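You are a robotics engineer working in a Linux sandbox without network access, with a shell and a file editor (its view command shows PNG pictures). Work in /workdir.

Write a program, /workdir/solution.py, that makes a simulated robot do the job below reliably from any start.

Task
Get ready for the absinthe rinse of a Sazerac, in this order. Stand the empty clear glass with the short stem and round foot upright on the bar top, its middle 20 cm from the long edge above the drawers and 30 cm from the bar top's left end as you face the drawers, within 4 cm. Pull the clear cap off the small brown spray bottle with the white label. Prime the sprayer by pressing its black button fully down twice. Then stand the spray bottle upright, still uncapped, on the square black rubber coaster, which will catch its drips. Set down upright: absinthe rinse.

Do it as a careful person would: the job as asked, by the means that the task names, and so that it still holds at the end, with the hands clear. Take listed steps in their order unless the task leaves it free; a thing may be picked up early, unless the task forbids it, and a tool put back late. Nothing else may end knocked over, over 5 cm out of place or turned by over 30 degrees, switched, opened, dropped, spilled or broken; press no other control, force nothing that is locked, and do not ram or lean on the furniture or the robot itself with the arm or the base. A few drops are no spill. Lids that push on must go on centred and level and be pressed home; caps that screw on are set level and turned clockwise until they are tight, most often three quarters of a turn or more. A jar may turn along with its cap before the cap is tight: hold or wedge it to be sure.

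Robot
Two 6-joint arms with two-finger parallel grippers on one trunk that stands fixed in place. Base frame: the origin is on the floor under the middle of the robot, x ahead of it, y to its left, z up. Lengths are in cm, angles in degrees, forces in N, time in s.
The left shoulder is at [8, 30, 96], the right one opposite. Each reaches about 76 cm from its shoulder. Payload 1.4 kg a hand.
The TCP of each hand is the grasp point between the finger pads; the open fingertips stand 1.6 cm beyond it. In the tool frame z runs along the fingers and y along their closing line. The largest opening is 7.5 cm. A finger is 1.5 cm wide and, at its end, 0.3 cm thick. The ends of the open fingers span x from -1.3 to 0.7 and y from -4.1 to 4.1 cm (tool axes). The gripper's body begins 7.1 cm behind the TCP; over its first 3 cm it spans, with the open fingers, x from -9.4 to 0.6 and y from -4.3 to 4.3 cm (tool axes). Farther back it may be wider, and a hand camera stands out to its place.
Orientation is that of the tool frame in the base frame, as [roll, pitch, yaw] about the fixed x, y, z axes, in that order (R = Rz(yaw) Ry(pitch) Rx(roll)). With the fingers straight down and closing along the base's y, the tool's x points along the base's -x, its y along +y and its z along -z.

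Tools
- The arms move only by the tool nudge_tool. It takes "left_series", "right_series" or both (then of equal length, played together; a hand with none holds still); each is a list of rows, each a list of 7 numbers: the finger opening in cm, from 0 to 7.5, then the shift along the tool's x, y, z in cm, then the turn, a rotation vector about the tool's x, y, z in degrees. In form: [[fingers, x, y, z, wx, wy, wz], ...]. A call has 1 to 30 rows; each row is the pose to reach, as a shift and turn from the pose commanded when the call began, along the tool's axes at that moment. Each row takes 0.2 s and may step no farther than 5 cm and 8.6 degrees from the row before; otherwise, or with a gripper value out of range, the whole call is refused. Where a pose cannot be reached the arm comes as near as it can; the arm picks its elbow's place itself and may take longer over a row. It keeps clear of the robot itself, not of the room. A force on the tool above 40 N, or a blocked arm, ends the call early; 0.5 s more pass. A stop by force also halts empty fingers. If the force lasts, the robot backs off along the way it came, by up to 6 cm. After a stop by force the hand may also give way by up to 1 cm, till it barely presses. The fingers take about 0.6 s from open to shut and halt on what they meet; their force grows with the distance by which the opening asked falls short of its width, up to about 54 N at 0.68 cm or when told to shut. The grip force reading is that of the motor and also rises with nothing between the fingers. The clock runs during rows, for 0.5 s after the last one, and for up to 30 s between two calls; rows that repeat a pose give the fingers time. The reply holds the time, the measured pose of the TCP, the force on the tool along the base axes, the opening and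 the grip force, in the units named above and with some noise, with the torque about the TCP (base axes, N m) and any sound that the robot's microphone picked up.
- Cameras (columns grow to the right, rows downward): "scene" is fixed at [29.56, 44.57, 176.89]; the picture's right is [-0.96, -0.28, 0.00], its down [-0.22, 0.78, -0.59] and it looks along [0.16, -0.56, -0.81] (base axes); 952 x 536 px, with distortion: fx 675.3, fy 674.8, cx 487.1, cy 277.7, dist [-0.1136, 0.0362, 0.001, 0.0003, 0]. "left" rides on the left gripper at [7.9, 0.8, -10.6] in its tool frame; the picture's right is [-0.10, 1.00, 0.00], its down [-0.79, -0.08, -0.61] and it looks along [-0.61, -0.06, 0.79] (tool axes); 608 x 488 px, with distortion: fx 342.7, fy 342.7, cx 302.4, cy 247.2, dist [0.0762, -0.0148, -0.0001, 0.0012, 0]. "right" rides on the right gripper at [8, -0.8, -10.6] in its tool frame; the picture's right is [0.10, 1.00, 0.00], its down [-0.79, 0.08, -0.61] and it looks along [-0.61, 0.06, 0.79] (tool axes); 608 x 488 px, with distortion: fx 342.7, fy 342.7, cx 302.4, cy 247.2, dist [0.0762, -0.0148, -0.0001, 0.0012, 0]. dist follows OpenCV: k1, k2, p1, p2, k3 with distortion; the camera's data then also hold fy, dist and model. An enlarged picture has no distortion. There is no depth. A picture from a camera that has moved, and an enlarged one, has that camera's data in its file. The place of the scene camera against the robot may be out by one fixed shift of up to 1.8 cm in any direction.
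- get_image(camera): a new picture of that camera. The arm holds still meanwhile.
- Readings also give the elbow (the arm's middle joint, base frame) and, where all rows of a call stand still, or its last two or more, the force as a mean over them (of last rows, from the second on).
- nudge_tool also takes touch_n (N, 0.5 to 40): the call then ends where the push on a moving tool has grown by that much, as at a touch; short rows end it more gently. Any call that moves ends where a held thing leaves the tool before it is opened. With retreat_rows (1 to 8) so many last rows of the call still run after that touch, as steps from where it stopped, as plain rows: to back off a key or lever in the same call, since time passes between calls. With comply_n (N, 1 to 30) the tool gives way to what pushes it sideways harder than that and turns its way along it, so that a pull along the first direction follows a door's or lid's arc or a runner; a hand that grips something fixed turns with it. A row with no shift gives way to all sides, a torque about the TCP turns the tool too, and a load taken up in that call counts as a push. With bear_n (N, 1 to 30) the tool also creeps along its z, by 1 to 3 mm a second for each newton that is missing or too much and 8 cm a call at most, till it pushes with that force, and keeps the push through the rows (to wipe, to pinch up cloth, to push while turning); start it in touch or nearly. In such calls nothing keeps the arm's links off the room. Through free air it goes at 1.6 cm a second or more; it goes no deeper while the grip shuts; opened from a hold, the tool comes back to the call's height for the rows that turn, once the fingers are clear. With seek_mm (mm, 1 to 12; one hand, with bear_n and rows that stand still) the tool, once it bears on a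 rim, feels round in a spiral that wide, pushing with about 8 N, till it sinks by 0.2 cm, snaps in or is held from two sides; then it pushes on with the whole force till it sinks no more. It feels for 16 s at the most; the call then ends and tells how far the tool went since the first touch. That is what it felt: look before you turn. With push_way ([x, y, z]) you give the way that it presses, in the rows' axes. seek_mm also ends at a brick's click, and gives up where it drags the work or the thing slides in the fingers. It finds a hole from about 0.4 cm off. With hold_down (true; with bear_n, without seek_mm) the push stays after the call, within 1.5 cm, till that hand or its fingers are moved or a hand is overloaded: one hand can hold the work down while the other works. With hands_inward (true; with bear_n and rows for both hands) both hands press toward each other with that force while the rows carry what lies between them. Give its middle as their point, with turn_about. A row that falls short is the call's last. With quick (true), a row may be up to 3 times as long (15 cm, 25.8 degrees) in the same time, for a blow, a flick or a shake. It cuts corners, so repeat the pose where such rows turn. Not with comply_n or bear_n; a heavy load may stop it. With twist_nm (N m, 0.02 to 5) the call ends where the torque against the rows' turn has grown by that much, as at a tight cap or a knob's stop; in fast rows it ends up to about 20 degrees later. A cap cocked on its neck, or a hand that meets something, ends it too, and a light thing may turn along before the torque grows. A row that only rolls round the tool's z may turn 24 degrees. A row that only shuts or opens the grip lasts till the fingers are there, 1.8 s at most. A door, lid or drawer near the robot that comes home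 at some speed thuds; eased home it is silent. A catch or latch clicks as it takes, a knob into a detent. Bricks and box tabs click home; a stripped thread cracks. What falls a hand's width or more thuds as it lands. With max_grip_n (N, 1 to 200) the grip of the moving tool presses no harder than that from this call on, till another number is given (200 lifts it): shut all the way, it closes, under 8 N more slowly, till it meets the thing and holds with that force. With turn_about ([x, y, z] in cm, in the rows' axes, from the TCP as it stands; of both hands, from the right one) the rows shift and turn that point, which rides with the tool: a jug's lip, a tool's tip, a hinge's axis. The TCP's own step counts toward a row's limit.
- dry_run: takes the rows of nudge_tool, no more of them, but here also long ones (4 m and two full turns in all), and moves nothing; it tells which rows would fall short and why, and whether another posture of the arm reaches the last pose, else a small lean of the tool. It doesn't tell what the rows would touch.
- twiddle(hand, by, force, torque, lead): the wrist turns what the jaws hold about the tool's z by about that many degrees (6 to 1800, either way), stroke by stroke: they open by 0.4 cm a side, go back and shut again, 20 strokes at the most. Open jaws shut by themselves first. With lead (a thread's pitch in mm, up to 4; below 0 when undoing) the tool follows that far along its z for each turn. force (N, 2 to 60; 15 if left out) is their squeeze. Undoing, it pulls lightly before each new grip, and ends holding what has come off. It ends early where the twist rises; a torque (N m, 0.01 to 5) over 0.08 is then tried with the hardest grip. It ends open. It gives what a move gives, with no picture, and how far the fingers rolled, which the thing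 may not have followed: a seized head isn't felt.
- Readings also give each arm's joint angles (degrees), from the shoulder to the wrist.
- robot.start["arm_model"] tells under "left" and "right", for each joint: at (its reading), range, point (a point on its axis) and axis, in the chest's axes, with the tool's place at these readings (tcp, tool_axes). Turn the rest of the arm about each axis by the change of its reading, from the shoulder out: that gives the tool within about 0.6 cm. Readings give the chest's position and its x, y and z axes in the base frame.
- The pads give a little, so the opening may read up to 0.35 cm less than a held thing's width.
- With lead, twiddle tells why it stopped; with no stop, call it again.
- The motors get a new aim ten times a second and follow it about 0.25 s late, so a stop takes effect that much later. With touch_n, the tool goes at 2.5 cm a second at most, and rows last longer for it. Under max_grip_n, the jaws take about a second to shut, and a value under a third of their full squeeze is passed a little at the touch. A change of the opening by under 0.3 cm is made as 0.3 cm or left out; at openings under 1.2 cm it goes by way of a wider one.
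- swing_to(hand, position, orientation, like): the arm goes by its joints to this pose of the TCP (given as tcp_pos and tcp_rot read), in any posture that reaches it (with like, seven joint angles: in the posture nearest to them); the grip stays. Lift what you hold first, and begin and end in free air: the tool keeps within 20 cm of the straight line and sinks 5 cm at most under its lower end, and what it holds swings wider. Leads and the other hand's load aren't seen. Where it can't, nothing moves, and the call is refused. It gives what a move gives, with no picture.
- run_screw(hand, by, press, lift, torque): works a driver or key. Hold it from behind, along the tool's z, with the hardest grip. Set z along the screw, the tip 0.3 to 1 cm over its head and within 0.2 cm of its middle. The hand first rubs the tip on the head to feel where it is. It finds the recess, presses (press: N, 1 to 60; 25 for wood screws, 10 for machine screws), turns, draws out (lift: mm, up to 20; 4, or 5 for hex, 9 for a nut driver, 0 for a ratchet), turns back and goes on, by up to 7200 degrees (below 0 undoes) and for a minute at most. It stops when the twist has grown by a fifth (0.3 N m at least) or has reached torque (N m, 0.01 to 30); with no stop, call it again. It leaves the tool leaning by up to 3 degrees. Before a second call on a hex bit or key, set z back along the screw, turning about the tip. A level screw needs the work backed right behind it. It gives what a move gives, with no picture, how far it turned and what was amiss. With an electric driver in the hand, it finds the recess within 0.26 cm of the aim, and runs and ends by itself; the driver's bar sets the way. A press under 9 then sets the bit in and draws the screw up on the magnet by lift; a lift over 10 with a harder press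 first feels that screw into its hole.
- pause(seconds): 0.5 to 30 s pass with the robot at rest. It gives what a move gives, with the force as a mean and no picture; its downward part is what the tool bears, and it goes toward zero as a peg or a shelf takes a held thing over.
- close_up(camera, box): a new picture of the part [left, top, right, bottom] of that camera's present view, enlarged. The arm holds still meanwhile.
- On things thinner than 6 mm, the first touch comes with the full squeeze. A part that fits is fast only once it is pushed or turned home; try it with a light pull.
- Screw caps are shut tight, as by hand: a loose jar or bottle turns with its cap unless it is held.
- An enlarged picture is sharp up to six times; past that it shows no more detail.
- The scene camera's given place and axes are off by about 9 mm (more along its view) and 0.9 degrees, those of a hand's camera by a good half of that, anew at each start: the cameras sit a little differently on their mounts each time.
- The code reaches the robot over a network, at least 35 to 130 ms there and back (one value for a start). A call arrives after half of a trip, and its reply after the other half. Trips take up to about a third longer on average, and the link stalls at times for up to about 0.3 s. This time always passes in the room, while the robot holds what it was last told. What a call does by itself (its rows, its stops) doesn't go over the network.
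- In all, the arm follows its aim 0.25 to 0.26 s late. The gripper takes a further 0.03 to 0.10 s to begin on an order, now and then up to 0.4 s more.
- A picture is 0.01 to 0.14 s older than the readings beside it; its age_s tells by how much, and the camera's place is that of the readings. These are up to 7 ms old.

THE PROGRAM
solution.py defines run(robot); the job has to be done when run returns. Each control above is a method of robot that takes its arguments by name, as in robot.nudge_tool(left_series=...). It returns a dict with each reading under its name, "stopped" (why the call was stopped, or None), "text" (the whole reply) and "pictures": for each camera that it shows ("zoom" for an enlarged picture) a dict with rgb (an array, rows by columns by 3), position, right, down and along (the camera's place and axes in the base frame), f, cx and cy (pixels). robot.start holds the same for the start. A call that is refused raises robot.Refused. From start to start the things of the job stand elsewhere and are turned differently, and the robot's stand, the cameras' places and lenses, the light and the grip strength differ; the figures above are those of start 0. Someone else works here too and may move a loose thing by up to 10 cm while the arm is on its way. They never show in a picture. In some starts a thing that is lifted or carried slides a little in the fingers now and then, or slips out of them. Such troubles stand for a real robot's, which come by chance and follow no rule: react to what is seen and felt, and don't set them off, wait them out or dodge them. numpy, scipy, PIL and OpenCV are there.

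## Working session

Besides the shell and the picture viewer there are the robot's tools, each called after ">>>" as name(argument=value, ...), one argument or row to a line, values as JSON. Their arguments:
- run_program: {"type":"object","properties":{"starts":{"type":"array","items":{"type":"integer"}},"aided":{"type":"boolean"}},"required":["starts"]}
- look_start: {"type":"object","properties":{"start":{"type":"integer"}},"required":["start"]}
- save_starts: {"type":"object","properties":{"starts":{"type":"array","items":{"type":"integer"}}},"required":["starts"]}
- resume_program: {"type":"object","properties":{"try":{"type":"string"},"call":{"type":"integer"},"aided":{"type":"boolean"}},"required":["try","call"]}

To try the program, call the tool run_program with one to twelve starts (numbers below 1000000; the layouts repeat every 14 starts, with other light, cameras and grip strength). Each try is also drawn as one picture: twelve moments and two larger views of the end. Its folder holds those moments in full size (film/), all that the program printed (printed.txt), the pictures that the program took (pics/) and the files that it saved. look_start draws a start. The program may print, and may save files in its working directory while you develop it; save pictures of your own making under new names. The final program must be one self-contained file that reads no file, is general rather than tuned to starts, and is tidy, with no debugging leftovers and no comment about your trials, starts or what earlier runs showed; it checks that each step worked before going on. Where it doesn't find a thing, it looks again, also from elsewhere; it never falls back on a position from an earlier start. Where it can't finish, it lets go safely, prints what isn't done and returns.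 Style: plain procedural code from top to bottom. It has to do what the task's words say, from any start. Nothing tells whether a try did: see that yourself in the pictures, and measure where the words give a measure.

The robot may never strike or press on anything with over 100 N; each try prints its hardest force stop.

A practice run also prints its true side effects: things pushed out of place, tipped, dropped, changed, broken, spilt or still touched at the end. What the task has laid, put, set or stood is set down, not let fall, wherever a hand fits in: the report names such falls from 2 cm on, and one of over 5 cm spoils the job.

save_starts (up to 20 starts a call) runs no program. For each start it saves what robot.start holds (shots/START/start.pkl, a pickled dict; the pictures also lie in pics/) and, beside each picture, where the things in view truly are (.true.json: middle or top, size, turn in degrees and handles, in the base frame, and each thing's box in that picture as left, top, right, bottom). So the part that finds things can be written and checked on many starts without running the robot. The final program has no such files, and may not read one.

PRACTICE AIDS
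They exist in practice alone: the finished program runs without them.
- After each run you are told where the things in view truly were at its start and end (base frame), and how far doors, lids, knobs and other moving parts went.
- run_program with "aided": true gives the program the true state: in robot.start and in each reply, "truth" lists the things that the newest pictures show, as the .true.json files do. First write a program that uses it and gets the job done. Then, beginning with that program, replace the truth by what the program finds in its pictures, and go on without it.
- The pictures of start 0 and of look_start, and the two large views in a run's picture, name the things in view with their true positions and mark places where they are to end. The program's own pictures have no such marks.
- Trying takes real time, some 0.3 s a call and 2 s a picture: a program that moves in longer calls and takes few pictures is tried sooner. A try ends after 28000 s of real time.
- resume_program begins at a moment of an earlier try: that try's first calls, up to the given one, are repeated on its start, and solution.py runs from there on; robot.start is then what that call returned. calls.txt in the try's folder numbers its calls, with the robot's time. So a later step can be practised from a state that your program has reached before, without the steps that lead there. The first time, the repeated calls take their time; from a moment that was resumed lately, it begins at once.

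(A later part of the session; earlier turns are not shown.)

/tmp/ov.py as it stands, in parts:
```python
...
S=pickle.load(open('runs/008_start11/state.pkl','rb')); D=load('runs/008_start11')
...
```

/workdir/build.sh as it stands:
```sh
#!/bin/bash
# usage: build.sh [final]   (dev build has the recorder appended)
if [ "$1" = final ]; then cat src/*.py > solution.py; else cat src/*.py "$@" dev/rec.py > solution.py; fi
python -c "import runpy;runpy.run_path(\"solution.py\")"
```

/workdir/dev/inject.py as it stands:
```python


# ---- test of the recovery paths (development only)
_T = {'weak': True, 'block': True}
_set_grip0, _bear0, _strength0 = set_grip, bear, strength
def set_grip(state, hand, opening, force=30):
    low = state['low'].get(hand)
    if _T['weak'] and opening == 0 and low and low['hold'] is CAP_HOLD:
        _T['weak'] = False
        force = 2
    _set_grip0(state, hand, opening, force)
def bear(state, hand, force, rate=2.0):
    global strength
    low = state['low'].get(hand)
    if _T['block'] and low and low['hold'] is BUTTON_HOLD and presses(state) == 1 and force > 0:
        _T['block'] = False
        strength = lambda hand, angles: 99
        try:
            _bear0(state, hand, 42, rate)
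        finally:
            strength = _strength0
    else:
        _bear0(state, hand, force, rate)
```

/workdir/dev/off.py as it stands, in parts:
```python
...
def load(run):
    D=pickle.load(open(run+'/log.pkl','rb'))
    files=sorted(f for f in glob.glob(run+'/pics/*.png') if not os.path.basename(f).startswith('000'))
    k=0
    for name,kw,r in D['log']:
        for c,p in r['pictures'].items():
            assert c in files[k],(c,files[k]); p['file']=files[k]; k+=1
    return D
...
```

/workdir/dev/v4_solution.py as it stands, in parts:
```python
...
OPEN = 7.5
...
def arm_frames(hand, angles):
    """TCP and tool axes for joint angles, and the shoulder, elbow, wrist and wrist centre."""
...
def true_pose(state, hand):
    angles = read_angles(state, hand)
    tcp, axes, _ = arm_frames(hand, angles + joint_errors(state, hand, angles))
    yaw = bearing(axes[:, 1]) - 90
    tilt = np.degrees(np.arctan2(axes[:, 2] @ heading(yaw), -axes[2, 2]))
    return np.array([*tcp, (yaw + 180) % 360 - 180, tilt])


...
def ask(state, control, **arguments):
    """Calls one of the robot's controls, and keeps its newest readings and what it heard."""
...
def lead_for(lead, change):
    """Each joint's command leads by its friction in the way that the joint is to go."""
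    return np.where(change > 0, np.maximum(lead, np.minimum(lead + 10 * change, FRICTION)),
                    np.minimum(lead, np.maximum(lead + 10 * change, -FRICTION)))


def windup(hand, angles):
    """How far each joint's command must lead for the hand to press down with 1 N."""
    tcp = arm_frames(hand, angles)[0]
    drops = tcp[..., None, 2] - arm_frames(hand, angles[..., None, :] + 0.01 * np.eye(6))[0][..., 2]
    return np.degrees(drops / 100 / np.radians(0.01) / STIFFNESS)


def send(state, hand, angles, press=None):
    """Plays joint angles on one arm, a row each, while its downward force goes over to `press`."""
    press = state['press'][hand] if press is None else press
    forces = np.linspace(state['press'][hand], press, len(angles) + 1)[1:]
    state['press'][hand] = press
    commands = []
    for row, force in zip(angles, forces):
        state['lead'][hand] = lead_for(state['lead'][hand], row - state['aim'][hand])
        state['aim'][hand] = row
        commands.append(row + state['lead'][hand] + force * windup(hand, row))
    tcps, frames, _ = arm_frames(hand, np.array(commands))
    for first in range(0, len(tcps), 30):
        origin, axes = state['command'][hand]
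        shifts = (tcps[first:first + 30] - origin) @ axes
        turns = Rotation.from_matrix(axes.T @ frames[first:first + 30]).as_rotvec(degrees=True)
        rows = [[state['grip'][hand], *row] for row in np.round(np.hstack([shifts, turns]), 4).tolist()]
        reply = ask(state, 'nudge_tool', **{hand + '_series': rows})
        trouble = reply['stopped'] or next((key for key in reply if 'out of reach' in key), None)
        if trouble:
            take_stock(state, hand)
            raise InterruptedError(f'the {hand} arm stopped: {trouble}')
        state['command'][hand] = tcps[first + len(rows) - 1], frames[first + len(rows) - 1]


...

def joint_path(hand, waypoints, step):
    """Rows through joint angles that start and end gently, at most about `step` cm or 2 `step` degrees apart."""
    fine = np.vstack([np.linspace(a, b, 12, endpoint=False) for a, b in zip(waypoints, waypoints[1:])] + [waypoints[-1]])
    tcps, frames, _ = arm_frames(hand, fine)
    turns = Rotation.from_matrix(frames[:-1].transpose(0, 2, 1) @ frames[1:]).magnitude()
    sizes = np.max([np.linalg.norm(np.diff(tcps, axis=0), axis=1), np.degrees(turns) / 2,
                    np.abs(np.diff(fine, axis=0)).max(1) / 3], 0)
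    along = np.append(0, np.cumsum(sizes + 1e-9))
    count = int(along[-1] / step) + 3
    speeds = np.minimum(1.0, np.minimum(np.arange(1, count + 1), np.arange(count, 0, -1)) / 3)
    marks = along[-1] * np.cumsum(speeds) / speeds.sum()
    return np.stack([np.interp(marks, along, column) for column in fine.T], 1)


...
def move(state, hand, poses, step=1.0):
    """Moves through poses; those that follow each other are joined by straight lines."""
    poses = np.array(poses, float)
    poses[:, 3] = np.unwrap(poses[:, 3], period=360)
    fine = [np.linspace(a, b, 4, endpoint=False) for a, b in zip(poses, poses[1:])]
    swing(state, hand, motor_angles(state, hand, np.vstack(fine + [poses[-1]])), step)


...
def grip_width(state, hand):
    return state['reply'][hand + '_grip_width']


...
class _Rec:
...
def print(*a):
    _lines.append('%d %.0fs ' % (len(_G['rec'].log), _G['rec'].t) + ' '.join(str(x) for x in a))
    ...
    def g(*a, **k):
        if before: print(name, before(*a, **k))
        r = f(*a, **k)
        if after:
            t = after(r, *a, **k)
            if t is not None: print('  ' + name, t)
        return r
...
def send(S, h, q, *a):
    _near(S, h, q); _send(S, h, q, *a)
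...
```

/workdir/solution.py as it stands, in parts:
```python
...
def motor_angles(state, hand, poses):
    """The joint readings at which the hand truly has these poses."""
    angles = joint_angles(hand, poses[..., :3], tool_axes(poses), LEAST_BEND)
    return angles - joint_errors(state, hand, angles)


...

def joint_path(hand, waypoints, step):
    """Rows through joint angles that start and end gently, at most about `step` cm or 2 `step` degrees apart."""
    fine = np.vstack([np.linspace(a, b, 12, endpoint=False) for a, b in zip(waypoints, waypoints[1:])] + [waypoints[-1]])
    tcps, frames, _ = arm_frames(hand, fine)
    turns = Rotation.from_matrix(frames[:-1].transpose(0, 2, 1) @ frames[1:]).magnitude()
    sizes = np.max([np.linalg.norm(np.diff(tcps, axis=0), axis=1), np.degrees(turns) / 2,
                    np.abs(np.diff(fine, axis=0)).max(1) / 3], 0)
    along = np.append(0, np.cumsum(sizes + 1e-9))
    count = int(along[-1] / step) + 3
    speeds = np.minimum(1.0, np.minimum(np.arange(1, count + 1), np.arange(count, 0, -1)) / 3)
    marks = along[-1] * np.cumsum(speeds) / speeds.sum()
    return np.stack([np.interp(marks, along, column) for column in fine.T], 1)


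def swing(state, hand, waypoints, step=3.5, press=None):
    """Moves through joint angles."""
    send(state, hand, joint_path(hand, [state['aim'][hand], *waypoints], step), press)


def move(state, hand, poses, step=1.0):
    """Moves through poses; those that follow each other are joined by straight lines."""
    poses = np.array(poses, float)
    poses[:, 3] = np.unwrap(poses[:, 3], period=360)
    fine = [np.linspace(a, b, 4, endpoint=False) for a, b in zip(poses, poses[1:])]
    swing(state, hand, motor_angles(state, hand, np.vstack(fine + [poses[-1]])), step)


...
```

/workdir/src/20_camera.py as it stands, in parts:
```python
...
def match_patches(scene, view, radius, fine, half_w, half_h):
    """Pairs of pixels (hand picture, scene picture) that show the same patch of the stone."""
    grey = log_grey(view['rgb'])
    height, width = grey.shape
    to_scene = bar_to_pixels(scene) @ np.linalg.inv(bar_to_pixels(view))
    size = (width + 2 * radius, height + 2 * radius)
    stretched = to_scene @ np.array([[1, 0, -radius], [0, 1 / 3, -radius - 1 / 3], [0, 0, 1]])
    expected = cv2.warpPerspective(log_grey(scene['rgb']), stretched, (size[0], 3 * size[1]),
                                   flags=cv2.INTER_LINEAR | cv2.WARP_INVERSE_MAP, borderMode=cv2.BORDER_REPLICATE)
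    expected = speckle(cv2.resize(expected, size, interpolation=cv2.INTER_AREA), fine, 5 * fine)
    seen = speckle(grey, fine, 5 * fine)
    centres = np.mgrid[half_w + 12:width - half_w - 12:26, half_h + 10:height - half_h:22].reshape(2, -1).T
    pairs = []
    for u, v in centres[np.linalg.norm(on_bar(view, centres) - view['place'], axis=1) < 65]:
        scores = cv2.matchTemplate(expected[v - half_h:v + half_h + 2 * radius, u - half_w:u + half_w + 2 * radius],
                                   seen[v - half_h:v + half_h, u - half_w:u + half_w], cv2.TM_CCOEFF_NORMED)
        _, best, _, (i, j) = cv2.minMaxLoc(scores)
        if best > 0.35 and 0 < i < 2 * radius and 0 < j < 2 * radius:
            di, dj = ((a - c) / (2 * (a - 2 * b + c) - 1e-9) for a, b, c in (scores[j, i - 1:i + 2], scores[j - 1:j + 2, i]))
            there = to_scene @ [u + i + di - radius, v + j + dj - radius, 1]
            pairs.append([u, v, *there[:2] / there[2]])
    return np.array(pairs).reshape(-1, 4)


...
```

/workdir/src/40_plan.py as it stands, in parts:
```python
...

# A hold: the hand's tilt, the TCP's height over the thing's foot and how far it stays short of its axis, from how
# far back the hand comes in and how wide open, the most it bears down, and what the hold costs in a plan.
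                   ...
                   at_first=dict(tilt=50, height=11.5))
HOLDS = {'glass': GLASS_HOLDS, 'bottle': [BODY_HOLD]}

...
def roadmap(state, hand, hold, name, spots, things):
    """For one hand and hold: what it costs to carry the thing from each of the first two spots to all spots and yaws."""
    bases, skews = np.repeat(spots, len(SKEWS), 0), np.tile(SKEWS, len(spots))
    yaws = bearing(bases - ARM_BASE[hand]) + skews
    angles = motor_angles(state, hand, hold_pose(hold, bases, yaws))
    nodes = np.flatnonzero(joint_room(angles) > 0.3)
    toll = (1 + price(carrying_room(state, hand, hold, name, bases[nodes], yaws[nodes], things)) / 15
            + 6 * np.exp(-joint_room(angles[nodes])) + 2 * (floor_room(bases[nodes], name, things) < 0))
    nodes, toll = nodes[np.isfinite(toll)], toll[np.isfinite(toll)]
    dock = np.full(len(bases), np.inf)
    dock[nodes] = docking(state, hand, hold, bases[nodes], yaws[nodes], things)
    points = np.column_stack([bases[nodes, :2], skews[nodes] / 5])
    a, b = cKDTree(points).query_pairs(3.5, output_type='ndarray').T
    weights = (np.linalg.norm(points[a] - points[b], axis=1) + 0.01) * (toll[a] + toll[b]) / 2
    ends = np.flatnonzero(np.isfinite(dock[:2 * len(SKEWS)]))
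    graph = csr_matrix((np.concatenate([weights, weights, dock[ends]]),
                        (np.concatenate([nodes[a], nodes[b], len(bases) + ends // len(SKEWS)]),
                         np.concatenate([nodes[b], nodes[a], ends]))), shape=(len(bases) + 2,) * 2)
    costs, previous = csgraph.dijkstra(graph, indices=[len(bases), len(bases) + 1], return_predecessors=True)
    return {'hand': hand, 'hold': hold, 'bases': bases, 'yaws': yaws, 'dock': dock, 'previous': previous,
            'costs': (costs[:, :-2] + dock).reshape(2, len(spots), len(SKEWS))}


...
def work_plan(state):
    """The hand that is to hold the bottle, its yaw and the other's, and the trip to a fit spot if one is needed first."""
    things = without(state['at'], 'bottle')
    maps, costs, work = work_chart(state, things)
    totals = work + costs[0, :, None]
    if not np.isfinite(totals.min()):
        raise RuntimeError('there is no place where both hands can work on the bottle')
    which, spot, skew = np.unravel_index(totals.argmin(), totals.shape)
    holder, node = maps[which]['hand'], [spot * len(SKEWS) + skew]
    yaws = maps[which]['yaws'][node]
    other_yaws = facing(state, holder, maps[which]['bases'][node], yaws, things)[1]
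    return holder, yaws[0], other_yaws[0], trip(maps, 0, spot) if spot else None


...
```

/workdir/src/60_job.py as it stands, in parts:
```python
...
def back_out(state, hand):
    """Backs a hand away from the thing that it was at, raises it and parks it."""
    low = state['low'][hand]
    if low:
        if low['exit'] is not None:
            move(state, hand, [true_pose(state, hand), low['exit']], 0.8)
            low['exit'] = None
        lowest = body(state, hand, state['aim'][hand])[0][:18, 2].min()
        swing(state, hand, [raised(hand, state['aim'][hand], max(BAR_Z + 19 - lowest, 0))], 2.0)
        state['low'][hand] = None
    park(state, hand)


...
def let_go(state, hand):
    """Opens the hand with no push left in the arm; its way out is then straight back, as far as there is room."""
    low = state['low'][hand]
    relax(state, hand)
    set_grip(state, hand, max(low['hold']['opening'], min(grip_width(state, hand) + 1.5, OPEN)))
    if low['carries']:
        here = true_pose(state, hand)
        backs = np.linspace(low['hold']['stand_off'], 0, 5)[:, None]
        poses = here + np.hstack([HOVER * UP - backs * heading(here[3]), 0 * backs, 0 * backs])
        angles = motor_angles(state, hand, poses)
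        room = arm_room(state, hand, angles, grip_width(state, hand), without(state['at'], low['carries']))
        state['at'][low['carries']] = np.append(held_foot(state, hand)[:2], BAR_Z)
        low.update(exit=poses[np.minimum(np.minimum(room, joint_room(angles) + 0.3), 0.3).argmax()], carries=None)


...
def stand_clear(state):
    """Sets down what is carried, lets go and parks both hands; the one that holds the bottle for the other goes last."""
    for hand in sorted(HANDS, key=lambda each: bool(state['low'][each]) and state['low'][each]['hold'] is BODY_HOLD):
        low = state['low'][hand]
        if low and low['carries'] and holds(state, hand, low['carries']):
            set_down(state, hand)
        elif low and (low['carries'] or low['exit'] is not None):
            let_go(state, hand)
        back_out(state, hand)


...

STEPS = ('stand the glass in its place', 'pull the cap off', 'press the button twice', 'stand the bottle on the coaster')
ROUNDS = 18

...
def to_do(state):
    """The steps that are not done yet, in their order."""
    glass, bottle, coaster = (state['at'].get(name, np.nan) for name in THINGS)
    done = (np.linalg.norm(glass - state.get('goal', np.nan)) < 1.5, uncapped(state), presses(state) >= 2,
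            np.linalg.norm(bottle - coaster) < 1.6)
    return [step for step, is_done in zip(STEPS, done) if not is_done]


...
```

```bash
cd /workdir && python - <<'E'
import re
p='src/60_job.py'; s=open(p).read()
s=s.replace("""        if low['exit'] is not None:
            move(state, hand, [true_pose(state, hand), low['exit']], 0.8)
            low['exit'] = None
""","""        if low['exit'] is not None:
            here, lift = true_pose(state, hand), np.array([0, 0, low['hold']['lift'], 0, 0])
            move(state, hand, [here, here + lift, low['exit'] + lift], 0.8)
            low['exit'] = None
""")
s=s.replace("""    set_grip(state, hand, max(low['hold']['opening'], min(grip_width(state, hand) + 1.5, OPEN)))
    if low['carries']:""","""    if low['hold'] is not BUTTON_HOLD:
        set_grip(state, hand, max(low['hold']['opening'], min(grip_width(state, hand) + 1.5, OPEN)))
    if low['carries']:""")
open(p,'w').write(s)
p='src/40_plan.py'; s=open(p).read()
a=s.index('# A hold:'); b=s.index('HOLDS = {')
b=s.index("HOLDS = {'glass'")
s=s[:a]+'''# A hold: the hand's tilt, the TCP's height over the thing's foot and how far it stays short of its axis; from how
# far back the hand comes in and how wide open, and how far it rises before it leaves; the most it bears down; and
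# what the hold costs in a plan.
GLASS_HOLDS = [dict(tilt=tilt, height=height, short=short, stand_off=7.0, opening=OPEN, lift=0.0, load=0.0, cost=cost)
               for tilt, height, short, cost in ((65, 6.1, 0.55, 0), (70, 7.1, 0.7, 25), (75, 8.2, 0.9, 200),
                                                 (80, 9.1, 1.2, 500))]
BODY_HOLD = dict(tilt=67, height=6.3, short=0.4, stand_off=5.5, opening=6.4, lift=0.0, load=34.0, cost=0)
CAP_HOLD = dict(tilt=50, height=11.95, short=0.65, stand_off=4.0, opening=3.0, lift=3.0, load=-32.0, cost=0)
CAP_DOWN_HOLD = dict(CAP_HOLD, height=1.9, lift=0.0, load=0.0)
BUTTON_HOLD = dict(tilt=78, height=13.9, short=-0.4, stand_off=6.0, opening=0.0, lift=4.0, load=36.0, cost=0,
                   at_first=dict(tilt=50, height=11.5))
'''+s[b:]
open(p,'w').write(s)
p='src/10_base.py'; s=open(p).read()
a=s.index('def send('); b=s.index('def joint_path(')
s=s[:a]+'''def send(state, hand, angles, press=None):
    """Plays joint angles on one arm, a row each, while its downward force goes over to `press`."""
    angles, leads = np.array(angles), [state['lead'][hand]]
    for change in np.diff([state['aim'][hand], *angles], axis=0):
        leads.append(lead_for(leads[-1], change))
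    forces = np.linspace(state['press'][hand], state['press'][hand] if press is None else press, len(leads))
    tcps, frames, _ = arm_frames(hand, angles + leads[1:] + forces[1:, None] * windup(hand, angles))
    for first in range(0, len(angles), 30):
        end, (origin, axes) = min(first + 30, len(angles)), state['command'][hand]
        shifts = (tcps[first:end] - origin) @ axes
        turns = Rotation.from_matrix(axes.T @ frames[first:end]).as_rotvec(degrees=True)
        rows = [[state['grip'][hand], *row] for row in np.round(np.hstack([shifts, turns]), 4).tolist()]
        reply = ask(state, 'nudge_tool', **{hand + '_series': rows})
        state['command'][hand] = tcps[end - 1], frames[end - 1]
        state['aim'][hand], state['lead'][hand], state['press'][hand] = angles[end - 1], leads[end], forces[end]
        if any('out of reach' in key for key in reply):
            state['unsure'].add(hand)
            raise InterruptedError(f'the {hand} hand did not reach its aim')


'''+s[b:]
open(p,'w').write(s)
E
./build.sh && python - <<'E'
# the new send must give the very same rows as the old one
import runpy,pickle,numpy as np,copy
new=runpy.run_path('/workdir/solution.py'); old=runpy.run_path('/workdir/dev/v4_solution.py')
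start=pickle.load(open('/workdir/runs/019_start77/log.pkl','rb'))['start']
out=[]
for M in (old,new):
    class R:
        Refused=KeyError
        def __init__(s): s.start=start; s.rows=[]
        def nudge_tool(s,**k): s.rows+=k['left_series']; return dict(start)
    r=R(); S=M['new_state'](r); g=M['_send'] if '_send' in M else M['send']
    q=np.linspace(S['aim']['left'],M['PARKED']['left'],47)[1:]
    g(S,'left',q,7.0); g(S,'left',[q[-1]]*3); g(S,'left',q[::-1][:12],0.0)
    out.append((np.array(r.rows),S['aim']['left'],S['lead']['left'],S['press']['left']))
print([np.abs(np.array(a)-b).max() for a,b in zip(*out)], out[0][0].shape)
E
grep -l Refused runs/0*/log.txt | head; ./build.sh dev/inject.py
```

```text
[np.float64(0.0), np.float64(0.0), np.float64(0.0), np.float64(0.0)] (61, 7)
```

>>> run_program(
  starts=[64],
)

```text
start 64: the program ran to its end; ended at 412 s after 263 calls; force stops 0; side effects: none; picture: runs/021_start64/film.png
truly, at the start (base frame, cm): footed glass middle [63.5, 3.7, 98.8], turned -40.0 degrees; bar top top [69.8, 0.0, 93.0], turned -90.0 degrees; absinthe atomiser middle [68.2, 14.5, 98.2], turned 124.0 degrees; atomiser button middle [68.2, 14.5, 104.3], slid to -0.0 (shut 0.0, open 0.4); rubber coaster middle [44.9, 2.0, 93.2], turned -11.0 degrees; top left bar cupboard drawer middle [57.1, 30.0, 77.7], slid to 0.0 (shut 0.0, open 45.5); atomiser cap middle [68.2, 14.5, 104.1], turned 124.0 degrees; right bar cupboard drawer middle [57.1, -30.0, 77.7], slid to 0.0 (shut 0.0, open 45.5)
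truly, at the end (base frame, cm): footed glass middle [51.9, 31.0, 98.8], turned -12.0 degrees; bar top top [69.8, 0.0, 93.0], turned -90.0 degrees; absinthe atomiser middle [44.3, 2.5, 98.7], turned 103.0 degrees; atomiser button middle [44.3, 2.5, 104.7], slid to -0.0 (shut 0.0, open 0.4); rubber coaster middle [44.9, 2.0, 93.2], turned -11.0 degrees; atomiser cap middle [49.8, -21.1, 94.1], turned 11.0 degrees
truly, parts that move: atomiser button slides from 0 (shut) to 4 (open) mm: -0 at the start, -0 to 4 on the way, -0 at the end; top left bar cupboard drawer slides from 0 (shut) to 455 (open) mm: 0 at the start, 0 to 0 on the way, 0 at the end; right bar cupboard drawer slides from 0 (shut) to 455 (open) mm: 0 at the start, 0 to 0 on the way, 0 at the end
263 412s Done.
```

```bash
cd /workdir && ./build.sh; grep -A4 "anew" runs/021_start64/log.txt | grep -v "search_coaster\|search scene glass" | cut -c1-170 | head -30; grep -c click runs/021_start64/log.txt; grep "bear .* r \|click" runs/021_start64/log.txt | tail -14 | cut -c1-140; grep -E "near " runs/021_start64/log.txt; awk 'length>120{print FILENAME":"FNR": "length}' src/*.py
```

```text
173 260s Beginning the step anew: the robot stopped in row 19 (right hand): the arm was blocked; the commanded pose is now the measured one.
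176 268s   move r err [-0.61 -0.16 -1.52] at [ 37.2 -15.4 107.5  77.7  47.1] F [-3.7, 0.6, -2.3] w 0.0
181 277s   set_grip 6.4 l err [-0.01 -0.03 -0.01] at [  39.   -10.6   99.4 -101.2   67.3] F [0.7, 0.5, 0.8] w 6.44
182 280s   move l err [ 0.09 -0.02 -0.41] at [  40.    -5.1   99.6 -100.7   66.4] F [3.4, -2.1, -0.4] w 6.44
185 288s look 
2
170 253s   bear 10.0 r err [-0.57 -0.43 -1.66] at [ 38.4  -9.7 105.1  77.8  75.6] F [0.7, -0.6, 7.4] w 0.0
171 254s   bear 12.0 r err [-0.57 -0.42 -1.81] at [ 38.4  -9.7 105.   77.7  75.5] F [-1.7, -0.7, 8.9] w 0.0
172 255s    !! {'heard': 'click'} 
172 255s   bear 14.0 r err [-0.59 -0.4  -1.95] at [ 38.3  -9.7 104.9  77.7  75.3] F [0.1, -0.7, 11.0] w 0.0
212 331s   bear 2.0 r err [-0.26 -0.19 -0.79] at [ 38.7  -9.6 106.   78.5  76.9] F [1.4, -0.5, 0.8] w 0.0
213 332s   bear 4.0 r err [-0.51 -0.33 -1.5 ] at [ 38.5  -9.7 105.3  78.   75.9] F [-0.3, -1.1, 2.8] w 0.0
214 333s   bear 6.0 r err [-0.52 -0.35 -1.54] at [ 38.4  -9.7 105.3  78.   75.8] F [0.6, 0.1, 3.3] w 0.0
215 334s   bear 8.0 r err [-0.52 -0.39 -1.61] at [ 38.4  -9.8 105.2  78.   75.9] F [-1.2, 0.1, 4.4] w 0.0
216 335s   bear 10.0 r err [-0.49 -0.4  -1.67] at [ 38.5  -9.8 105.1  77.8  75.8] F [0.6, 0.4, 8.0] w 0.0
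217 336s   bear 12.0 r err [-0.53 -0.41 -1.8 ] at [ 38.4  -9.8 105.   77.8  75.7] F [0.4, 0.8, 9.9] w 0.0
218 337s    !! {'heard': 'click'} 
218 337s   bear 14.0 r err [-0.59 -0.34 -1.93] at [ 38.4  -9.7 104.9  77.9  75.5] F [0.1, -1.4, 11.2] w 0.0
219 338s   bear 22.9 r err [-0.74 -0.43 -2.57] at [ 38.2  -9.8 104.3  77.8  75. ] F [1.1, 1.3, 17.5] w 0.0
220 341s   bear 0.0 r err [-0.19 -0.07 -0.94] at [ 38.8  -9.5 105.8  78.8  77.2] F [0.5, -1.6, -2.2] w 0.0
src/10_base.py:197: 121
src/20_camera.py:179: 125
src/40_plan.py:110: 121
src/40_plan.py:201: 122
src/60_job.py:216: 121
src/60_job.py:228: 121
```

```bash
cd /workdir && cat dev/ends.py | head -40; python dev/ends.py runs/01[5-9]_* runs/02* 2>&1 | tail -40
```

```text
"""ends.py runs/X...: own estimate of the end against own goal, and own goal against the true mark"""
exec(open('/workdir/dev/off.py').read())
for run in sys.argv[1:]:
    S=pickle.load(open(run+'/state.pkl','rb')); T=truth(run); R=turn(-S['scene_error'][6]*UP)
    L=open(run+'/log.txt').read(); w=re.findall(r'set_grip 0 .*? (?:4\d|5\d)\.\d?\s*\] F .*? w ([\d.]+)',L)
    print(run[-3:],'glass-goal',(S['at']['glass']-S['goal'])[:2],'goal-mark',((R@S['goal'])[:2]-T['corner']-[20,-30]),'bottle-coaster',(S['at']['bottle']-S['at']['coaster'])[:2],'cap w',w)
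t62 glass-goal [-0.23 -0.1 ] goal-mark [ 0.57 -1.46] bottle-coaster [-0.9  -0.03] cap w ['1.89']
t64 glass-goal [-0.38  0.08] goal-mark [ 0.62 -1.3 ] bottle-coaster [-0.8  0.3] cap w ['1.87']
t65 glass-goal [-0.13 -0.25] goal-mark [ 0.93 -2.36] bottle-coaster [-0.36 -0.01] cap w ['1.89']
t66 glass-goal [ 0.41 -0.07] goal-mark [ 0.45 -2.09] bottle-coaster [-0.29  0.49] cap w ['1.89']
t67 glass-goal [0.91 0.15] goal-mark [ 0.12 -2.28] bottle-coaster [ 0.33 -0.32] cap w ['2.13', '1.89']
t68 glass-goal [-0.3  -0.35] goal-mark [ 1.03 -2.07] bottle-coaster [-0.8  -0.03] cap w ['1.87']
t69 glass-goal [-0.09 -0.16] goal-mark [ 1.23 -1.32] bottle-coaster [-0.51  0.25] cap w ['1.89']
t70 glass-goal [-0.16 -0.  ] goal-mark [ 0.63 -1.69] bottle-coaster [-0.52  0.33] cap w ['1.9']
t71 glass-goal [ 0.2  -0.29] goal-mark [ 1.24 -2.37] bottle-coaster [-0.06 -0.03] cap w ['1.91']
t72 glass-goal [ 0.76 -0.04] goal-mark [ 0.21 -1.69] bottle-coaster [-0.4  -0.43] cap w ['1.94']
t73 glass-goal [0.49 0.1 ] goal-mark [-0.41 -1.15] bottle-coaster [ 0.07 -0.54] cap w ['1.86']
t74 glass-goal [-0.15 -0.26] goal-mark [ 1.2  -1.93] bottle-coaster [0.19 0.12] cap w ['1.9']
t75 glass-goal [-0.46  0.1 ] goal-mark [ 1.65 -1.12] bottle-coaster [-0.27  0.75] cap w ['1.87']
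t76 glass-goal [-0.51 -0.14] goal-mark [ 0.29 -0.59] bottle-coaster [-0.8   0.74] cap w ['1.85']
Traceback (most recent call last):
  File "/workdir/dev/ends.py", line 6, in <module>
    print(run[-3:],'glass-goal',(S['at']['glass']-S['goal'])[:2],'goal-mark',((R@S['goal'])[:2]-T['corner']-[20,-30]),'bottle-coaster',(S['at']['bottle']-S['at']['coaster'])[:2],'cap w',w)
                                 ~~~~~~~^^^^^^^^^
KeyError: 'glass'
```

```bash
cd /workdir && python - <<'E'
def sub(p,a,b):
    s=open(p).read(); assert s.count(a)==1,(p,a,s.count(a)); open(p,'w').write(s.replace(a,b))
sub('src/10_base.py',"""    fine = np.vstack([np.linspace(a, b, 12, endpoint=False) for a, b in zip(waypoints, waypoints[1:])] + [waypoints[-1]])
""","""    fine = subdivided(waypoints, 12)
""")
sub('src/10_base.py','''def joint_path(hand''','''def subdivided(points, count):
    return np.vstack([np.linspace(a, b, count, endpoint=False) for a, b in zip(points, points[1:])] + [points[-1]])


def joint_path(hand''')
sub('src/10_base.py',"""    fine = [np.linspace(a, b, 4, endpoint=False) for a, b in zip(poses, poses[1:])]
    swing(state, hand, motor_angles(state, hand, np.vstack(fine + [poses[-1]])), step)
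""","""    swing(state, hand, motor_angles(state, hand, subdivided(poses, 4)), step)
""")
sub('src/20_camera.py',"""            di, dj = ((a - c) / (2 * (a - 2 * b + c) - 1e-9) for a, b, c in (scores[j, i - 1:i + 2], scores[j - 1:j + 2, i]))
""","""            di, dj = ((a - c) / (2 * (a - 2 * b + c) - 1e-9)
                      for a, b, c in (scores[j, i - 1:i + 2], scores[j - 1:j + 2, i]))
""")
sub('src/40_plan.py','"""For one hand and hold: what it costs to carry the thing from each of the first two spots to all spots and yaws."""','"""For one hand and hold: the cost of carrying the thing from each of the first two spots to all spots and yaws."""')
sub('src/40_plan.py','"""The hand that is to hold the bottle, its yaw and the other\'s, and the trip to a fit spot if one is needed first."""','"""The hand that is to hold the bottle, its yaw and the other\'s, and the trip to a fit spot if one is needed."""')
sub('src/60_job.py','"""Sets down what is carried, lets go and parks both hands; the one that holds the bottle for the other goes last."""','"""Sets down what is carried, lets go and parks both hands; one that holds the bottle for the other goes last."""')
sub('src/60_job.py',"""STEPS = ('stand the glass in its place', 'pull the cap off', 'press the button twice', 'stand the bottle on the coaster')""","""STEPS = ('stand the glass in its place', 'pull the cap off', 'press the button twice',
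         'stand the bottle on the coaster')""")
sub('src/60_job.py',"state.get('goal', np.nan)) < 1.5","state.get('goal', np.nan)) < 1.2")
E
awk 'length>120{print FILENAME":"FNR": "length}' src/*.py; ./build.sh; python -m pyflakes solution.py 2>&1 | head; python - <<'E'
# unused names / constants
import re,glob
s=''.join(open(f).read() for f in sorted(glob.glob('/workdir/src/*.py')))
names=set(re.findall(r'^def (\w+)',s,re.M))|set(re.findall(r'\b([A-Z][A-Z_]+)\b',s))
print([n for n in names if len(re.findall(r'\b'+n+r'\b',s))<2])
E
timeout 500 python dev/tplan.py 3 2>&1 | tail -8
```

```text
python3.13: No module named pyflakes
['INTER_AREA', 'BORDER_TRANSPARENT', 'WARP_INVERSE_MAP', 'TM_CCOEFF_NORMED', 'RANSAC', 'run', 'INTER_CUBIC']
3 True 13s b r t67 (53,-11)y22->(42,6)y44 | g r t65 (58,-43)y-14->(57,-4)y27 | hold r y94 d0 gap 0.3 | N 26 33 27 | cap (55,16) y-15 | b r t67 (42,6)y44->(56,-30)y0 
```

```bash
cd /workdir && ./build.sh final && cp solution.py dev/v5_final.py && wc -l solution.py && grep -n "open(\|pickle\|import " solution.py
```

```text
1332 solution.py
7:import contextlib
9:import cv2
10:import numpy as np
11:from scipy.optimize import least_squares
12:from scipy.sparse import csgraph, csr_matrix
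13:from scipy.spatial import cKDTree
14:from scipy.spatial.transform import Rotation
```

>>> run_program(
  starts=[89,90,91,92,93,94,95,96,97,98,99,100],
)

```text
start 89: the program ran to its end; ended at 428 s after 277 calls; force stops 0; side effects: none; picture: runs/022_start89/film.png
truly, at the start (base frame, cm): footed glass middle [66.8, -3.3, 98.8], turned 110.0 degrees; bar top top [69.8, -10.0, 93.0], turned -90.0 degrees; absinthe atomiser middle [61.4, 17.1, 98.2], turned 19.0 degrees; atomiser button middle [61.4, 17.1, 104.3], slid to -0.0 (shut 0.0, open 0.4); rubber coaster middle [41.7, -5.3, 93.2], turned 178.0 degrees; atomiser cap middle [61.4, 17.1, 104.1], turned 19.0 degrees; top left bar cupboard drawer middle [57.1, 20.0, 77.7], slid to 0.0 (shut 0.0, open 45.5); right bar cupboard drawer middle [57.1, -40.0, 77.7], slid to 0.0 (shut 0.0, open 45.5)
truly, at the end (base frame, cm): footed glass middle [51.3, 21.0, 98.8], turned 87.0 degrees; bar top top [69.8, -10.0, 93.0], turned -90.0 degrees; absinthe atomiser middle [41.0, -5.6, 98.7], turned -42.0 degrees; atomiser button middle [41.0, -5.6, 104.7], slid to -0.0 (shut 0.0, open 0.4); rubber coaster middle [41.7, -5.3, 93.2], turned 178.0 degrees; atomiser cap middle [41.5, 29.4, 94.1], turned 39.0 degrees
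truly, parts that move: atomiser button slides from 0 (shut) to 4 (open) mm: -0 at the start, -0 to 4 on the way, -0 at the end; top left bar cupboard drawer slides from 0 (shut) to 455 (open) mm: 0 at the start, 0 to 0 on the way, 0 at the end; right bar cupboard drawer slides from 0 (shut) to 455 (open) mm: 0 at the start, 0 to 0 on the way, 0 at the end
Beginning the step anew: the robot stopped in row 7 (left hand): the held thing left the tool; the commanded pose is now the measured one.
Done.

start 90: the program ran to its end; ended at 468 s after 323 calls; force stops 0; side effects: none; picture: runs/022_start90/film.png
truly, at the start (base frame, cm): footed glass middle [73.6, -5.5, 98.8], turned -172.0 degrees; absinthe atomiser middle [57.9, 4.2, 98.2], turned -127.0 degrees; atomiser button middle [57.9, 4.2, 104.3], slid to -0.0 (shut 0.0, open 0.4); rubber coaster middle [57.8, -8.5, 93.2], turned 118.0 degrees; atomiser cap middle [57.9, 4.2, 104.1], turned -127.0 degrees; top left bar cupboard drawer middle [72.1, 15.0, 77.7], slid to 0.0 (shut 0.0, open 45.5); second left bar cupboard drawer middle [72.1, 15.0, 63.4], slid to 0.0 (shut 0.0, open 45.5)
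truly, at the end (base frame, cm): footed glass middle [66.6, 16.1, 98.8], turned -153.0 degrees; bar top top [84.8, -15.0, 93.0], turned -90.0 degrees; absinthe atomiser middle [57.5, -8.5, 98.7], turned -138.0 degrees; atomiser button middle [57.5, -8.5, 104.7], slid to -0.0 (shut 0.0, open 0.4); rubber coaster middle [57.8, -8.5, 93.2], turned 117.0 degrees; atomiser cap middle [54.6, 20.4, 94.1], turned -61.0 degrees
truly, parts that move: atomiser button slides from 0 (shut) to 4 (open) mm: -0 at the start, -0 to 4 on the way, -0 at the end; top left bar cupboard drawer slides from 0 (shut) to 455 (open) mm: 0 at the start, 0 to 0 on the way, 0 at the end; second left bar cupboard drawer slides from 0 (shut) to 455 (open) mm: 0 at the start, 0 to 0 on the way, 0 at the end; right bar cupboard drawer slides from 0 (shut) to 455 (open) mm: 0 at the start, 0 to 0 on the way, 0 at the end
Done.

start 91: the program ran to its end; ended at 362 s after 240 calls; force stops 0; side effects: none; picture: runs/022_start91/film.png
truly, at the start (base frame, cm): footed glass middle [66.5, -11.0, 98.8], turned 172.0 degrees; bar top top [74.8, -15.0, 93.0], turned -90.0 degrees; absinthe atomiser middle [53.3, -1.0, 98.2], turned 172.0 degrees; atomiser button middle [53.3, -1.0, 104.3], slid to -0.0 (shut 0.0, open 0.4); rubber coaster middle [49.7, -15.9, 93.2], turned -117.0 degrees; atomiser cap middle [53.3, -1.0, 104.1], turned 172.0 degrees; top left bar cupboard drawer middle [62.1, 15.0, 77.7], slid to 0.0 (shut 0.0, open 45.5)
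truly, at the end (base frame, cm): footed glass middle [56.5, 16.2, 98.8], turned 166.0 degrees; bar top top [74.8, -15.0, 93.0], turned -90.0 degrees; absinthe atomiser middle [49.0, -15.2, 98.7], turned 161.0 degrees; atomiser button middle [49.0, -15.2, 104.7], slid to -0.0 (shut 0.0, open 0.4); rubber coaster middle [49.7, -15.9, 93.2], turned -117.0 degrees
truly, parts that move: atomiser button slides from 0 (shut) to 4 (open) mm: -0 at the start, -0 to 4 on the way, -0 at the end; top left bar cupboard drawer slides from 0 (shut) to 455 (open) mm: 0 at the start, 0 to 0 on the way, 0 at the end; right bar cupboard drawer slides from 0 (shut) to 455 (open) mm: 0 at the start, 0 to 0 on the way, 0 at the end
Done.

start 92: the program ran to its end; ended at 429 s after 285 calls; force stops 0; side effects: none; picture: runs/022_start92/film.png
truly, at the start (base frame, cm): footed glass middle [63.5, 3.7, 98.8], turned -40.0 degrees; bar top top [69.8, 0.0, 93.0], turned -90.0 degrees; absinthe atomiser middle [68.2, 14.5, 98.2], turned 124.0 degrees; atomiser button middle [68.2, 14.5, 104.3], slid to -0.0 (shut 0.0, open 0.4); rubber coaster middle [44.9, 2.0, 93.2], turned -11.0 degrees; top left bar cupboard drawer middle [57.1, 30.0, 77.7], slid to 0.0 (shut 0.0, open 45.5); right bar cupboard drawer middle [57.1, -30.0, 77.7], slid to 0.0 (shut 0.0, open 45.5)
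truly, at the end (base frame, cm): footed glass middle [52.6, 30.7, 98.8], turned -35.0 degrees; bar top top [69.8, 0.0, 93.0], turned -90.0 degrees; absinthe atomiser middle [44.8, 1.8, 98.7], turned 90.0 degrees; atomiser button middle [44.8, 1.8, 104.7], slid to -0.0 (shut 0.0, open 0.4); rubber coaster middle [44.9, 2.0, 93.2], turned -11.0 degrees; atomiser cap middle [42.2, 26.9, 94.1], turned -164.0 degrees
truly, parts that move: atomiser button slides from 0 (shut) to 4 (open) mm: -0 at the start, -0 to 4 on the way, -0 at the end; top left bar cupboard drawer slides from 0 (shut) to 455 (open) mm: 0 at the start, 0 to 0 on the way, 0 at the end; right bar cupboard drawer slides from 0 (shut) to 455 (open) mm: 0 at the start, 0 to 0 on the way, 0 at the end; light switch rocker turns from -7 (shut) to 7 (open) degrees: 7 at the start, 7 to 7 on the way, 7 at the end; second left bar cupboard drawer slides from 0 (shut) to 455 (open) mm: 0 at the start, 0 to 0 on the way, 0 at the end
Beginning the step anew: something has been moved.
Beginning the step anew: the robot stopped in row 7 (left hand): the held thing left the tool; the commanded pose is now the measured one.
Done.

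start 93: the program ran to its end; ended at 465 s after 266 calls; force stops 0; side effects: none; picture: runs/022_start93/film.png
truly, at the start (base frame, cm): footed glass middle [59.3, 14.7, 98.8], turned -143.0 degrees; bar top top [69.8, 10.0, 93.0], turned -90.0 degrees; absinthe atomiser middle [62.4, 33.6, 98.2], turned -66.0 degrees; atomiser button middle [62.4, 33.6, 104.3], slid to -0.0 (shut 0.0, open 0.4); rubber coaster middle [45.9, 1.2, 93.2], turned 39.0 degrees; atomiser cap middle [62.4, 33.6, 104.1], turned -66.0 degrees; top left bar cupboard drawer middle [57.1, 40.0, 77.7], slid to 0.0 (shut 0.0, open 45.5)
truly, at the end (base frame, cm): footed glass middle [52.7, 40.6, 98.8], turned -115.0 degrees; bar top top [69.8, 10.0, 93.0], turned -90.0 degrees; absinthe atomiser middle [40.8, 15.4, 98.3], turned -101.0 degrees; atomiser button middle [40.8, 15.4, 104.3], slid to -0.0 (shut 0.0, open 0.4); rubber coaster middle [45.9, 1.2, 93.2], turned 39.0 degrees; atomiser cap middle [40.8, 15.4, 104.1], turned -101.0 degrees
truly, parts that move: atomiser button slides from 0 (shut) to 4 (open) mm: -0 at the start, -0 to -0 on the way, -0 at the end; top left bar cupboard drawer slides from 0 (shut) to 455 (open) mm: 0 at the start, 0 to 0 on the way, 0 at the end; right bar cupboard drawer slides from 0 (shut) to 455 (open) mm: 0 at the start, 0 to 0 on the way, 0 at the end
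Beginning the step anew: the right hand does not see the bottle where it should be.
Beginning the step anew: the right hand does not see the bottle where it should be.
Beginning the step anew: the right hand does not see the bottle where it should be.
Beginning the step anew: the right hand does not see the bottle where it should be.
Beginning the step anew: the right hand does not see the bottle where it should be.
Beginning the step anew: the right hand does not see the bottle where it should be.
Beginning the step anew: the right hand does not see the bottle where it should be.
Beginning the step anew: the right hand does not see the bottle where it should be.
Beginning the step anew: the right hand does not see the bottle where it should be.
Beginning the step anew: the right hand does not see the bottle where it should be.
Beginning the step anew: the right hand does not see the bottle where it should be.
Beginning the step anew: the right hand does not see the bottle where it should be.
Beginning the step anew: the right hand does not see the bottle where it should be.
Beginning the step anew: the right hand does not see the bottle where it should be.
Beginning the step anew: the right hand does not see the bottle where it should be.
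Beginning the step anew: the right hand does not see the bottle where it should be.
Not done: pull the cap off; press the button twice; stand the bottle on the coaster.

start 94: the program ran to its end; ended at 349 s after 225 calls; force stops 0; side effects: none; picture: runs/022_start94/film.png
truly, at the start (base frame, cm): footed glass middle [68.7, -2.6, 98.8], turned 84.0 degrees; bar top top [74.8, -15.0, 93.0], turned -90.0 degrees; absinthe atomiser middle [58.4, -4.1, 98.2], turned 133.0 degrees; atomiser button middle [58.4, -4.1, 104.3], slid to -0.0 (shut 0.0, open 0.4); rubber coaster middle [48.8, -6.8, 93.2], turned -124.0 degrees; top left bar cupboard drawer middle [62.1, 15.0, 77.7], slid to 0.0 (shut 0.0, open 45.5); atomiser cap middle [58.4, -4.1, 104.1], turned 133.0 degrees
truly, at the end (base frame, cm): footed glass middle [57.2, 15.8, 98.8], turned 95.0 degrees; bar top top [74.8, -15.0, 93.0], turned -90.0 degrees; absinthe atomiser middle [48.5, -6.6, 98.7], turned 96.0 degrees; atomiser button middle [48.5, -6.6, 104.7], slid to -0.0 (shut 0.0, open 0.4); rubber coaster middle [48.8, -6.8, 93.2], turned -123.0 degrees; atomiser cap middle [52.9, -27.6, 94.1], turned 21.0 degrees
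truly, parts that move: atomiser button slides from 0 (shut) to 4 (open) mm: -0 at the start, -0 to 4 on the way, -0 at the end; top left bar cupboard drawer slides from 0 (shut) to 455 (open) mm: 0 at the start, 0 to 0 on the way, 0 at the end; right bar cupboard drawer slides from 0 (shut) to 455 (open) mm: 0 at the start, 0 to 0 on the way, 0 at the end
Done.

start 95: the program ran to its end; ended at 372 s after 246 calls; force stops 0; side effects: none; picture: runs/022_start95/film.png
truly, at the start (base frame, cm): footed glass middle [75.7, -24.1, 98.8], turned -179.0 degrees; bar top top [74.8, -25.0, 93.0], turned -90.0 degrees; absinthe atomiser middle [58.7, -0.6, 98.2], turned -141.0 degrees; atomiser button middle [58.7, -0.6, 104.3], slid to -0.0 (shut 0.0, open 0.4); rubber coaster middle [64.6, -15.4, 93.2], turned -14.0 degrees; atomiser cap middle [58.7, -0.6, 104.1], turned -141.0 degrees
truly, at the end (base frame, cm): footed glass middle [57.7, 7.1, 98.8], turned -148.0 degrees; bar top top [74.8, -25.0, 93.0], turned -90.0 degrees; absinthe atomiser middle [64.4, -15.4, 98.7], turned -157.0 degrees; atomiser button middle [64.4, -15.4, 104.7], slid to -0.0 (shut 0.0, open 0.4); rubber coaster middle [64.6, -15.4, 93.2], turned -14.0 degrees; atomiser cap middle [52.9, 26.6, 94.1], turned -57.0 degrees
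truly, parts that move: atomiser button slides from 0 (shut) to 4 (open) mm: -0 at the start, -0 to 4 on the way, -0 at the end; top left bar cupboard drawer slides from 0 (shut) to 455 (open) mm: 0 at the start, 0 to 0 on the way, 0 at the end; right bar cupboard drawer slides from 0 (shut) to 455 (open) mm: 0 at the start, 0 to 0 on the way, 0 at the end
Done.

start 96: the program ran to its end; ended at 379 s after 244 calls; force stops 0; side effects: none; picture: runs/022_start96/film.png
truly, at the start (base frame, cm): footed glass middle [71.9, -13.9, 98.8], turned 35.0 degrees; bar top top [74.8, -25.0, 93.0], turned -90.0 degrees; absinthe atomiser middle [53.1, -2.1, 98.2], turned 126.0 degrees; atomiser button middle [53.1, -2.1, 104.3], slid to -0.0 (shut 0.0, open 0.4); rubber coaster middle [53.9, -11.3, 93.2], turned 101.0 degrees; atomiser cap middle [53.1, -2.1, 104.1], turned 126.0 degrees
truly, at the end (base frame, cm): footed glass middle [56.6, 6.0, 98.8], turned 79.0 degrees; bar top top [74.8, -25.0, 93.0], turned -90.0 degrees; absinthe atomiser middle [53.4, -11.4, 98.7], turned 118.0 degrees; atomiser button middle [53.4, -11.4, 104.7], slid to -0.0 (shut 0.0, open 0.4); rubber coaster middle [53.9, -11.3, 93.2], turned 101.0 degrees; atomiser cap middle [52.6, 26.5, 94.1], turned -139.0 degrees
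truly, parts that move: atomiser button slides from 0 (shut) to 4 (open) mm: -0 at the start, -0 to 4 on the way, -0 at the end; top left bar cupboard drawer slides from 0 (shut) to 455 (open) mm: 0 at the start, 0 to 0 on the way, 0 at the end; right bar cupboard drawer slides from 0 (shut) to 455 (open) mm: 0 at the start, 0 to 0 on the way, 0 at the end
Beginning the step anew: the right hand does not see the glass from the side where it should be.
Done.

start 97: the program ran to its end; ended at 358 s after 237 calls; force stops 0; side effects: none; picture: runs/022_start97/film.png
truly, at the start (base frame, cm): footed glass middle [68.4, -3.8, 98.8], turned -118.0 degrees; bar top top [69.8, 0.0, 93.0], turned -90.0 degrees; absinthe atomiser middle [63.4, 20.9, 98.2], turned 125.0 degrees; atomiser button middle [63.4, 20.9, 104.3], slid to -0.0 (shut 0.0, open 0.4); rubber coaster middle [46.5, 3.1, 93.2], turned -88.0 degrees; atomiser cap middle [63.4, 20.9, 104.1], turned 125.0 degrees; top left bar cupboard drawer middle [57.1, 30.0, 77.7], slid to 0.0 (shut 0.0, open 45.5)
truly, at the end (base frame, cm): footed glass middle [52.0, 31.2, 98.8], turned -59.0 degrees; bar top top [69.8, 0.0, 93.0], turned -90.0 degrees; absinthe atomiser middle [46.2, 2.9, 98.7], turned 95.0 degrees; atomiser button middle [46.2, 2.9, 104.7], slid to -0.0 (shut 0.0, open 0.4); rubber coaster middle [46.5, 3.1, 93.2], turned -88.0 degrees; atomiser cap middle [41.7, 37.5, 94.1], turned 150.0 degrees
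truly, parts that move: atomiser button slides from 0 (shut) to 4 (open) mm: -0 at the start, -0 to 4 on the way, -0 at the end; top left bar cupboard drawer slides from 0 (shut) to 455 (open) mm: 0 at the start, 0 to 0 on the way, 0 at the end; right bar cupboard drawer slides from 0 (shut) to 455 (open) mm: 0 at the start, 0 to 0 on the way, 0 at the end; gift box lid turns from 0 (shut) to 170 (open) degrees: -0 at the start, -0 to -0 on the way, -0 at the end
Done.

start 98: the program ran to its end; ended at 386 s after 239 calls; force stops 0; side effects: none; picture: runs/022_start98/film.png
truly, at the start (base frame, cm): footed glass middle [66.8, -8.4, 98.8], turned 116.0 degrees; bar top top [74.8, -10.0, 93.0], turned -90.0 degrees; absinthe atomiser middle [47.6, 6.7, 98.2], turned -47.0 degrees; atomiser button middle [47.6, 6.7, 104.3], slid to -0.0 (shut 0.0, open 0.4); rubber coaster middle [43.5, -9.6, 93.2], turned 52.0 degrees; atomiser cap middle [47.6, 6.7, 104.1], turned -47.0 degrees; top left bar cupboard drawer middle [62.1, 20.0, 77.7], slid to 0.0 (shut 0.0, open 45.5)
truly, at the end (base frame, cm): footed glass middle [57.0, 21.7, 98.8], turned 158.0 degrees; bar top top [74.8, -10.0, 93.0], turned -90.0 degrees; absinthe atomiser middle [43.3, -9.0, 98.7], turned -85.0 degrees; atomiser button middle [43.3, -9.0, 104.7], slid to -0.0 (shut 0.0, open 0.4); rubber coaster middle [43.5, -9.6, 93.2], turned 52.0 degrees; atomiser cap middle [44.8, 19.6, 94.1], turned 42.0 degrees
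truly, parts that move: atomiser button slides from 0 (shut) to 4 (open) mm: -0 at the start, -0 to 4 on the way, -0 at the end; top left bar cupboard drawer slides from 0 (shut) to 455 (open) mm: 0 at the start, 0 to 0 on the way, 0 at the end; right bar cupboard drawer slides from 0 (shut) to 455 (open) mm: 0 at the start, 0 to 0 on the way, 0 at the end
Done.

start 99: the program ran to its end; ended at 405 s after 271 calls; force stops 0; side effects: none; picture: runs/022_start99/film.png
truly, at the start (base frame, cm): footed glass middle [61.6, 0.0, 98.8], turned -18.0 degrees; bar top top [74.8, -5.0, 93.0], turned -90.0 degrees; absinthe atomiser middle [53.9, 18.3, 98.2], turned -97.0 degrees; atomiser button middle [53.9, 18.3, 104.3], slid to -0.0 (shut 0.0, open 0.4); rubber coaster middle [44.9, 0.1, 93.2], turned 14.0 degrees; atomiser cap middle [53.9, 18.3, 104.1], turned -97.0 degrees; top left bar cupboard drawer middle [62.1, 25.0, 77.7], slid to 0.0 (shut 0.0, open 45.5)
truly, at the end (base frame, cm): footed glass middle [57.4, 26.1, 98.8], turned -73.0 degrees; bar top top [74.8, -5.0, 93.0], turned -90.0 degrees; absinthe atomiser middle [44.6, -0.2, 98.7], turned -123.0 degrees; atomiser button middle [44.6, -0.2, 104.7], slid to -0.0 (shut 0.0, open 0.4); rubber coaster middle [44.9, 0.1, 93.2], turned 14.0 degrees; atomiser cap middle [47.1, 32.3, 94.1], turned -72.0 degrees
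truly, parts that move: atomiser button slides from 0 (shut) to 4 (open) mm: -0 at the start, -0 to 4 on the way, -0 at the end; top left bar cupboard drawer slides from 0 (shut) to 455 (open) mm: 0 at the start, 0 to 0 on the way, 0 at the end; right bar cupboard drawer slides from 0 (shut) to 455 (open) mm: 0 at the start, 0 to 0 on the way, 0 at the end; second left bar cupboard drawer slides from 0 (shut) to 455 (open) mm: 0 at the start, 0 to 0 on the way, 0 at the end
Beginning the step anew: the robot stopped in row 8 (right hand): the held thing left the tool; the commanded pose is now the measured one.
Done.

start 100: the program ran to its end; ended at 379 s after 234 calls; force stops 0; side effects: none; picture: runs/022_start100/film.png
truly, at the start (base frame, cm): footed glass middle [74.0, 4.7, 98.8], turned -138.0 degrees; bar top top [69.8, 0.0, 93.0], turned -90.0 degrees; absinthe atomiser middle [62.0, 22.1, 98.2], turned -119.0 degrees; atomiser button middle [62.0, 22.1, 104.3], slid to -0.0 (shut 0.0, open 0.4); rubber coaster middle [51.0, 3.9, 93.2], turned -31.0 degrees; top left bar cupboard drawer middle [57.1, 30.0, 77.7], slid to 0.0 (shut 0.0, open 45.5)
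truly, at the end (base frame, cm): footed glass middle [53.6, 30.9, 98.8], turned -90.0 degrees; bar top top [69.8, 0.0, 93.0], turned -90.0 degrees; absinthe atomiser middle [50.5, 3.5, 98.7], turned -150.0 degrees; atomiser button middle [50.5, 3.5, 104.7], slid to -0.0 (shut 0.0, open 0.4); rubber coaster middle [51.0, 3.9, 93.2], turned -31.0 degrees; atomiser cap middle [41.1, 29.2, 94.1], turned -24.0 degrees
truly, parts that move: atomiser button slides from 0 (shut) to 4 (open) mm: -0 at the start, -0 to 4 on the way, -0 at the end; top left bar cupboard drawer slides from 0 (shut) to 455 (open) mm: 0 at the start, 0 to 0 on the way, 0 at the end; light switch rocker turns from -7 (shut) to 7 (open) degrees: 7 at the start, 7 to 7 on the way, 7 at the end; right bar cupboard drawer slides from 0 (shut) to 455 (open) mm: 0 at the start, 0 to 0 on the way, 0 at the end; second left bar cupboard drawer slides from 0 (shut) to 455 (open) mm: 0 at the start, 0 to 0 on the way, 0 at the end
Done.
```

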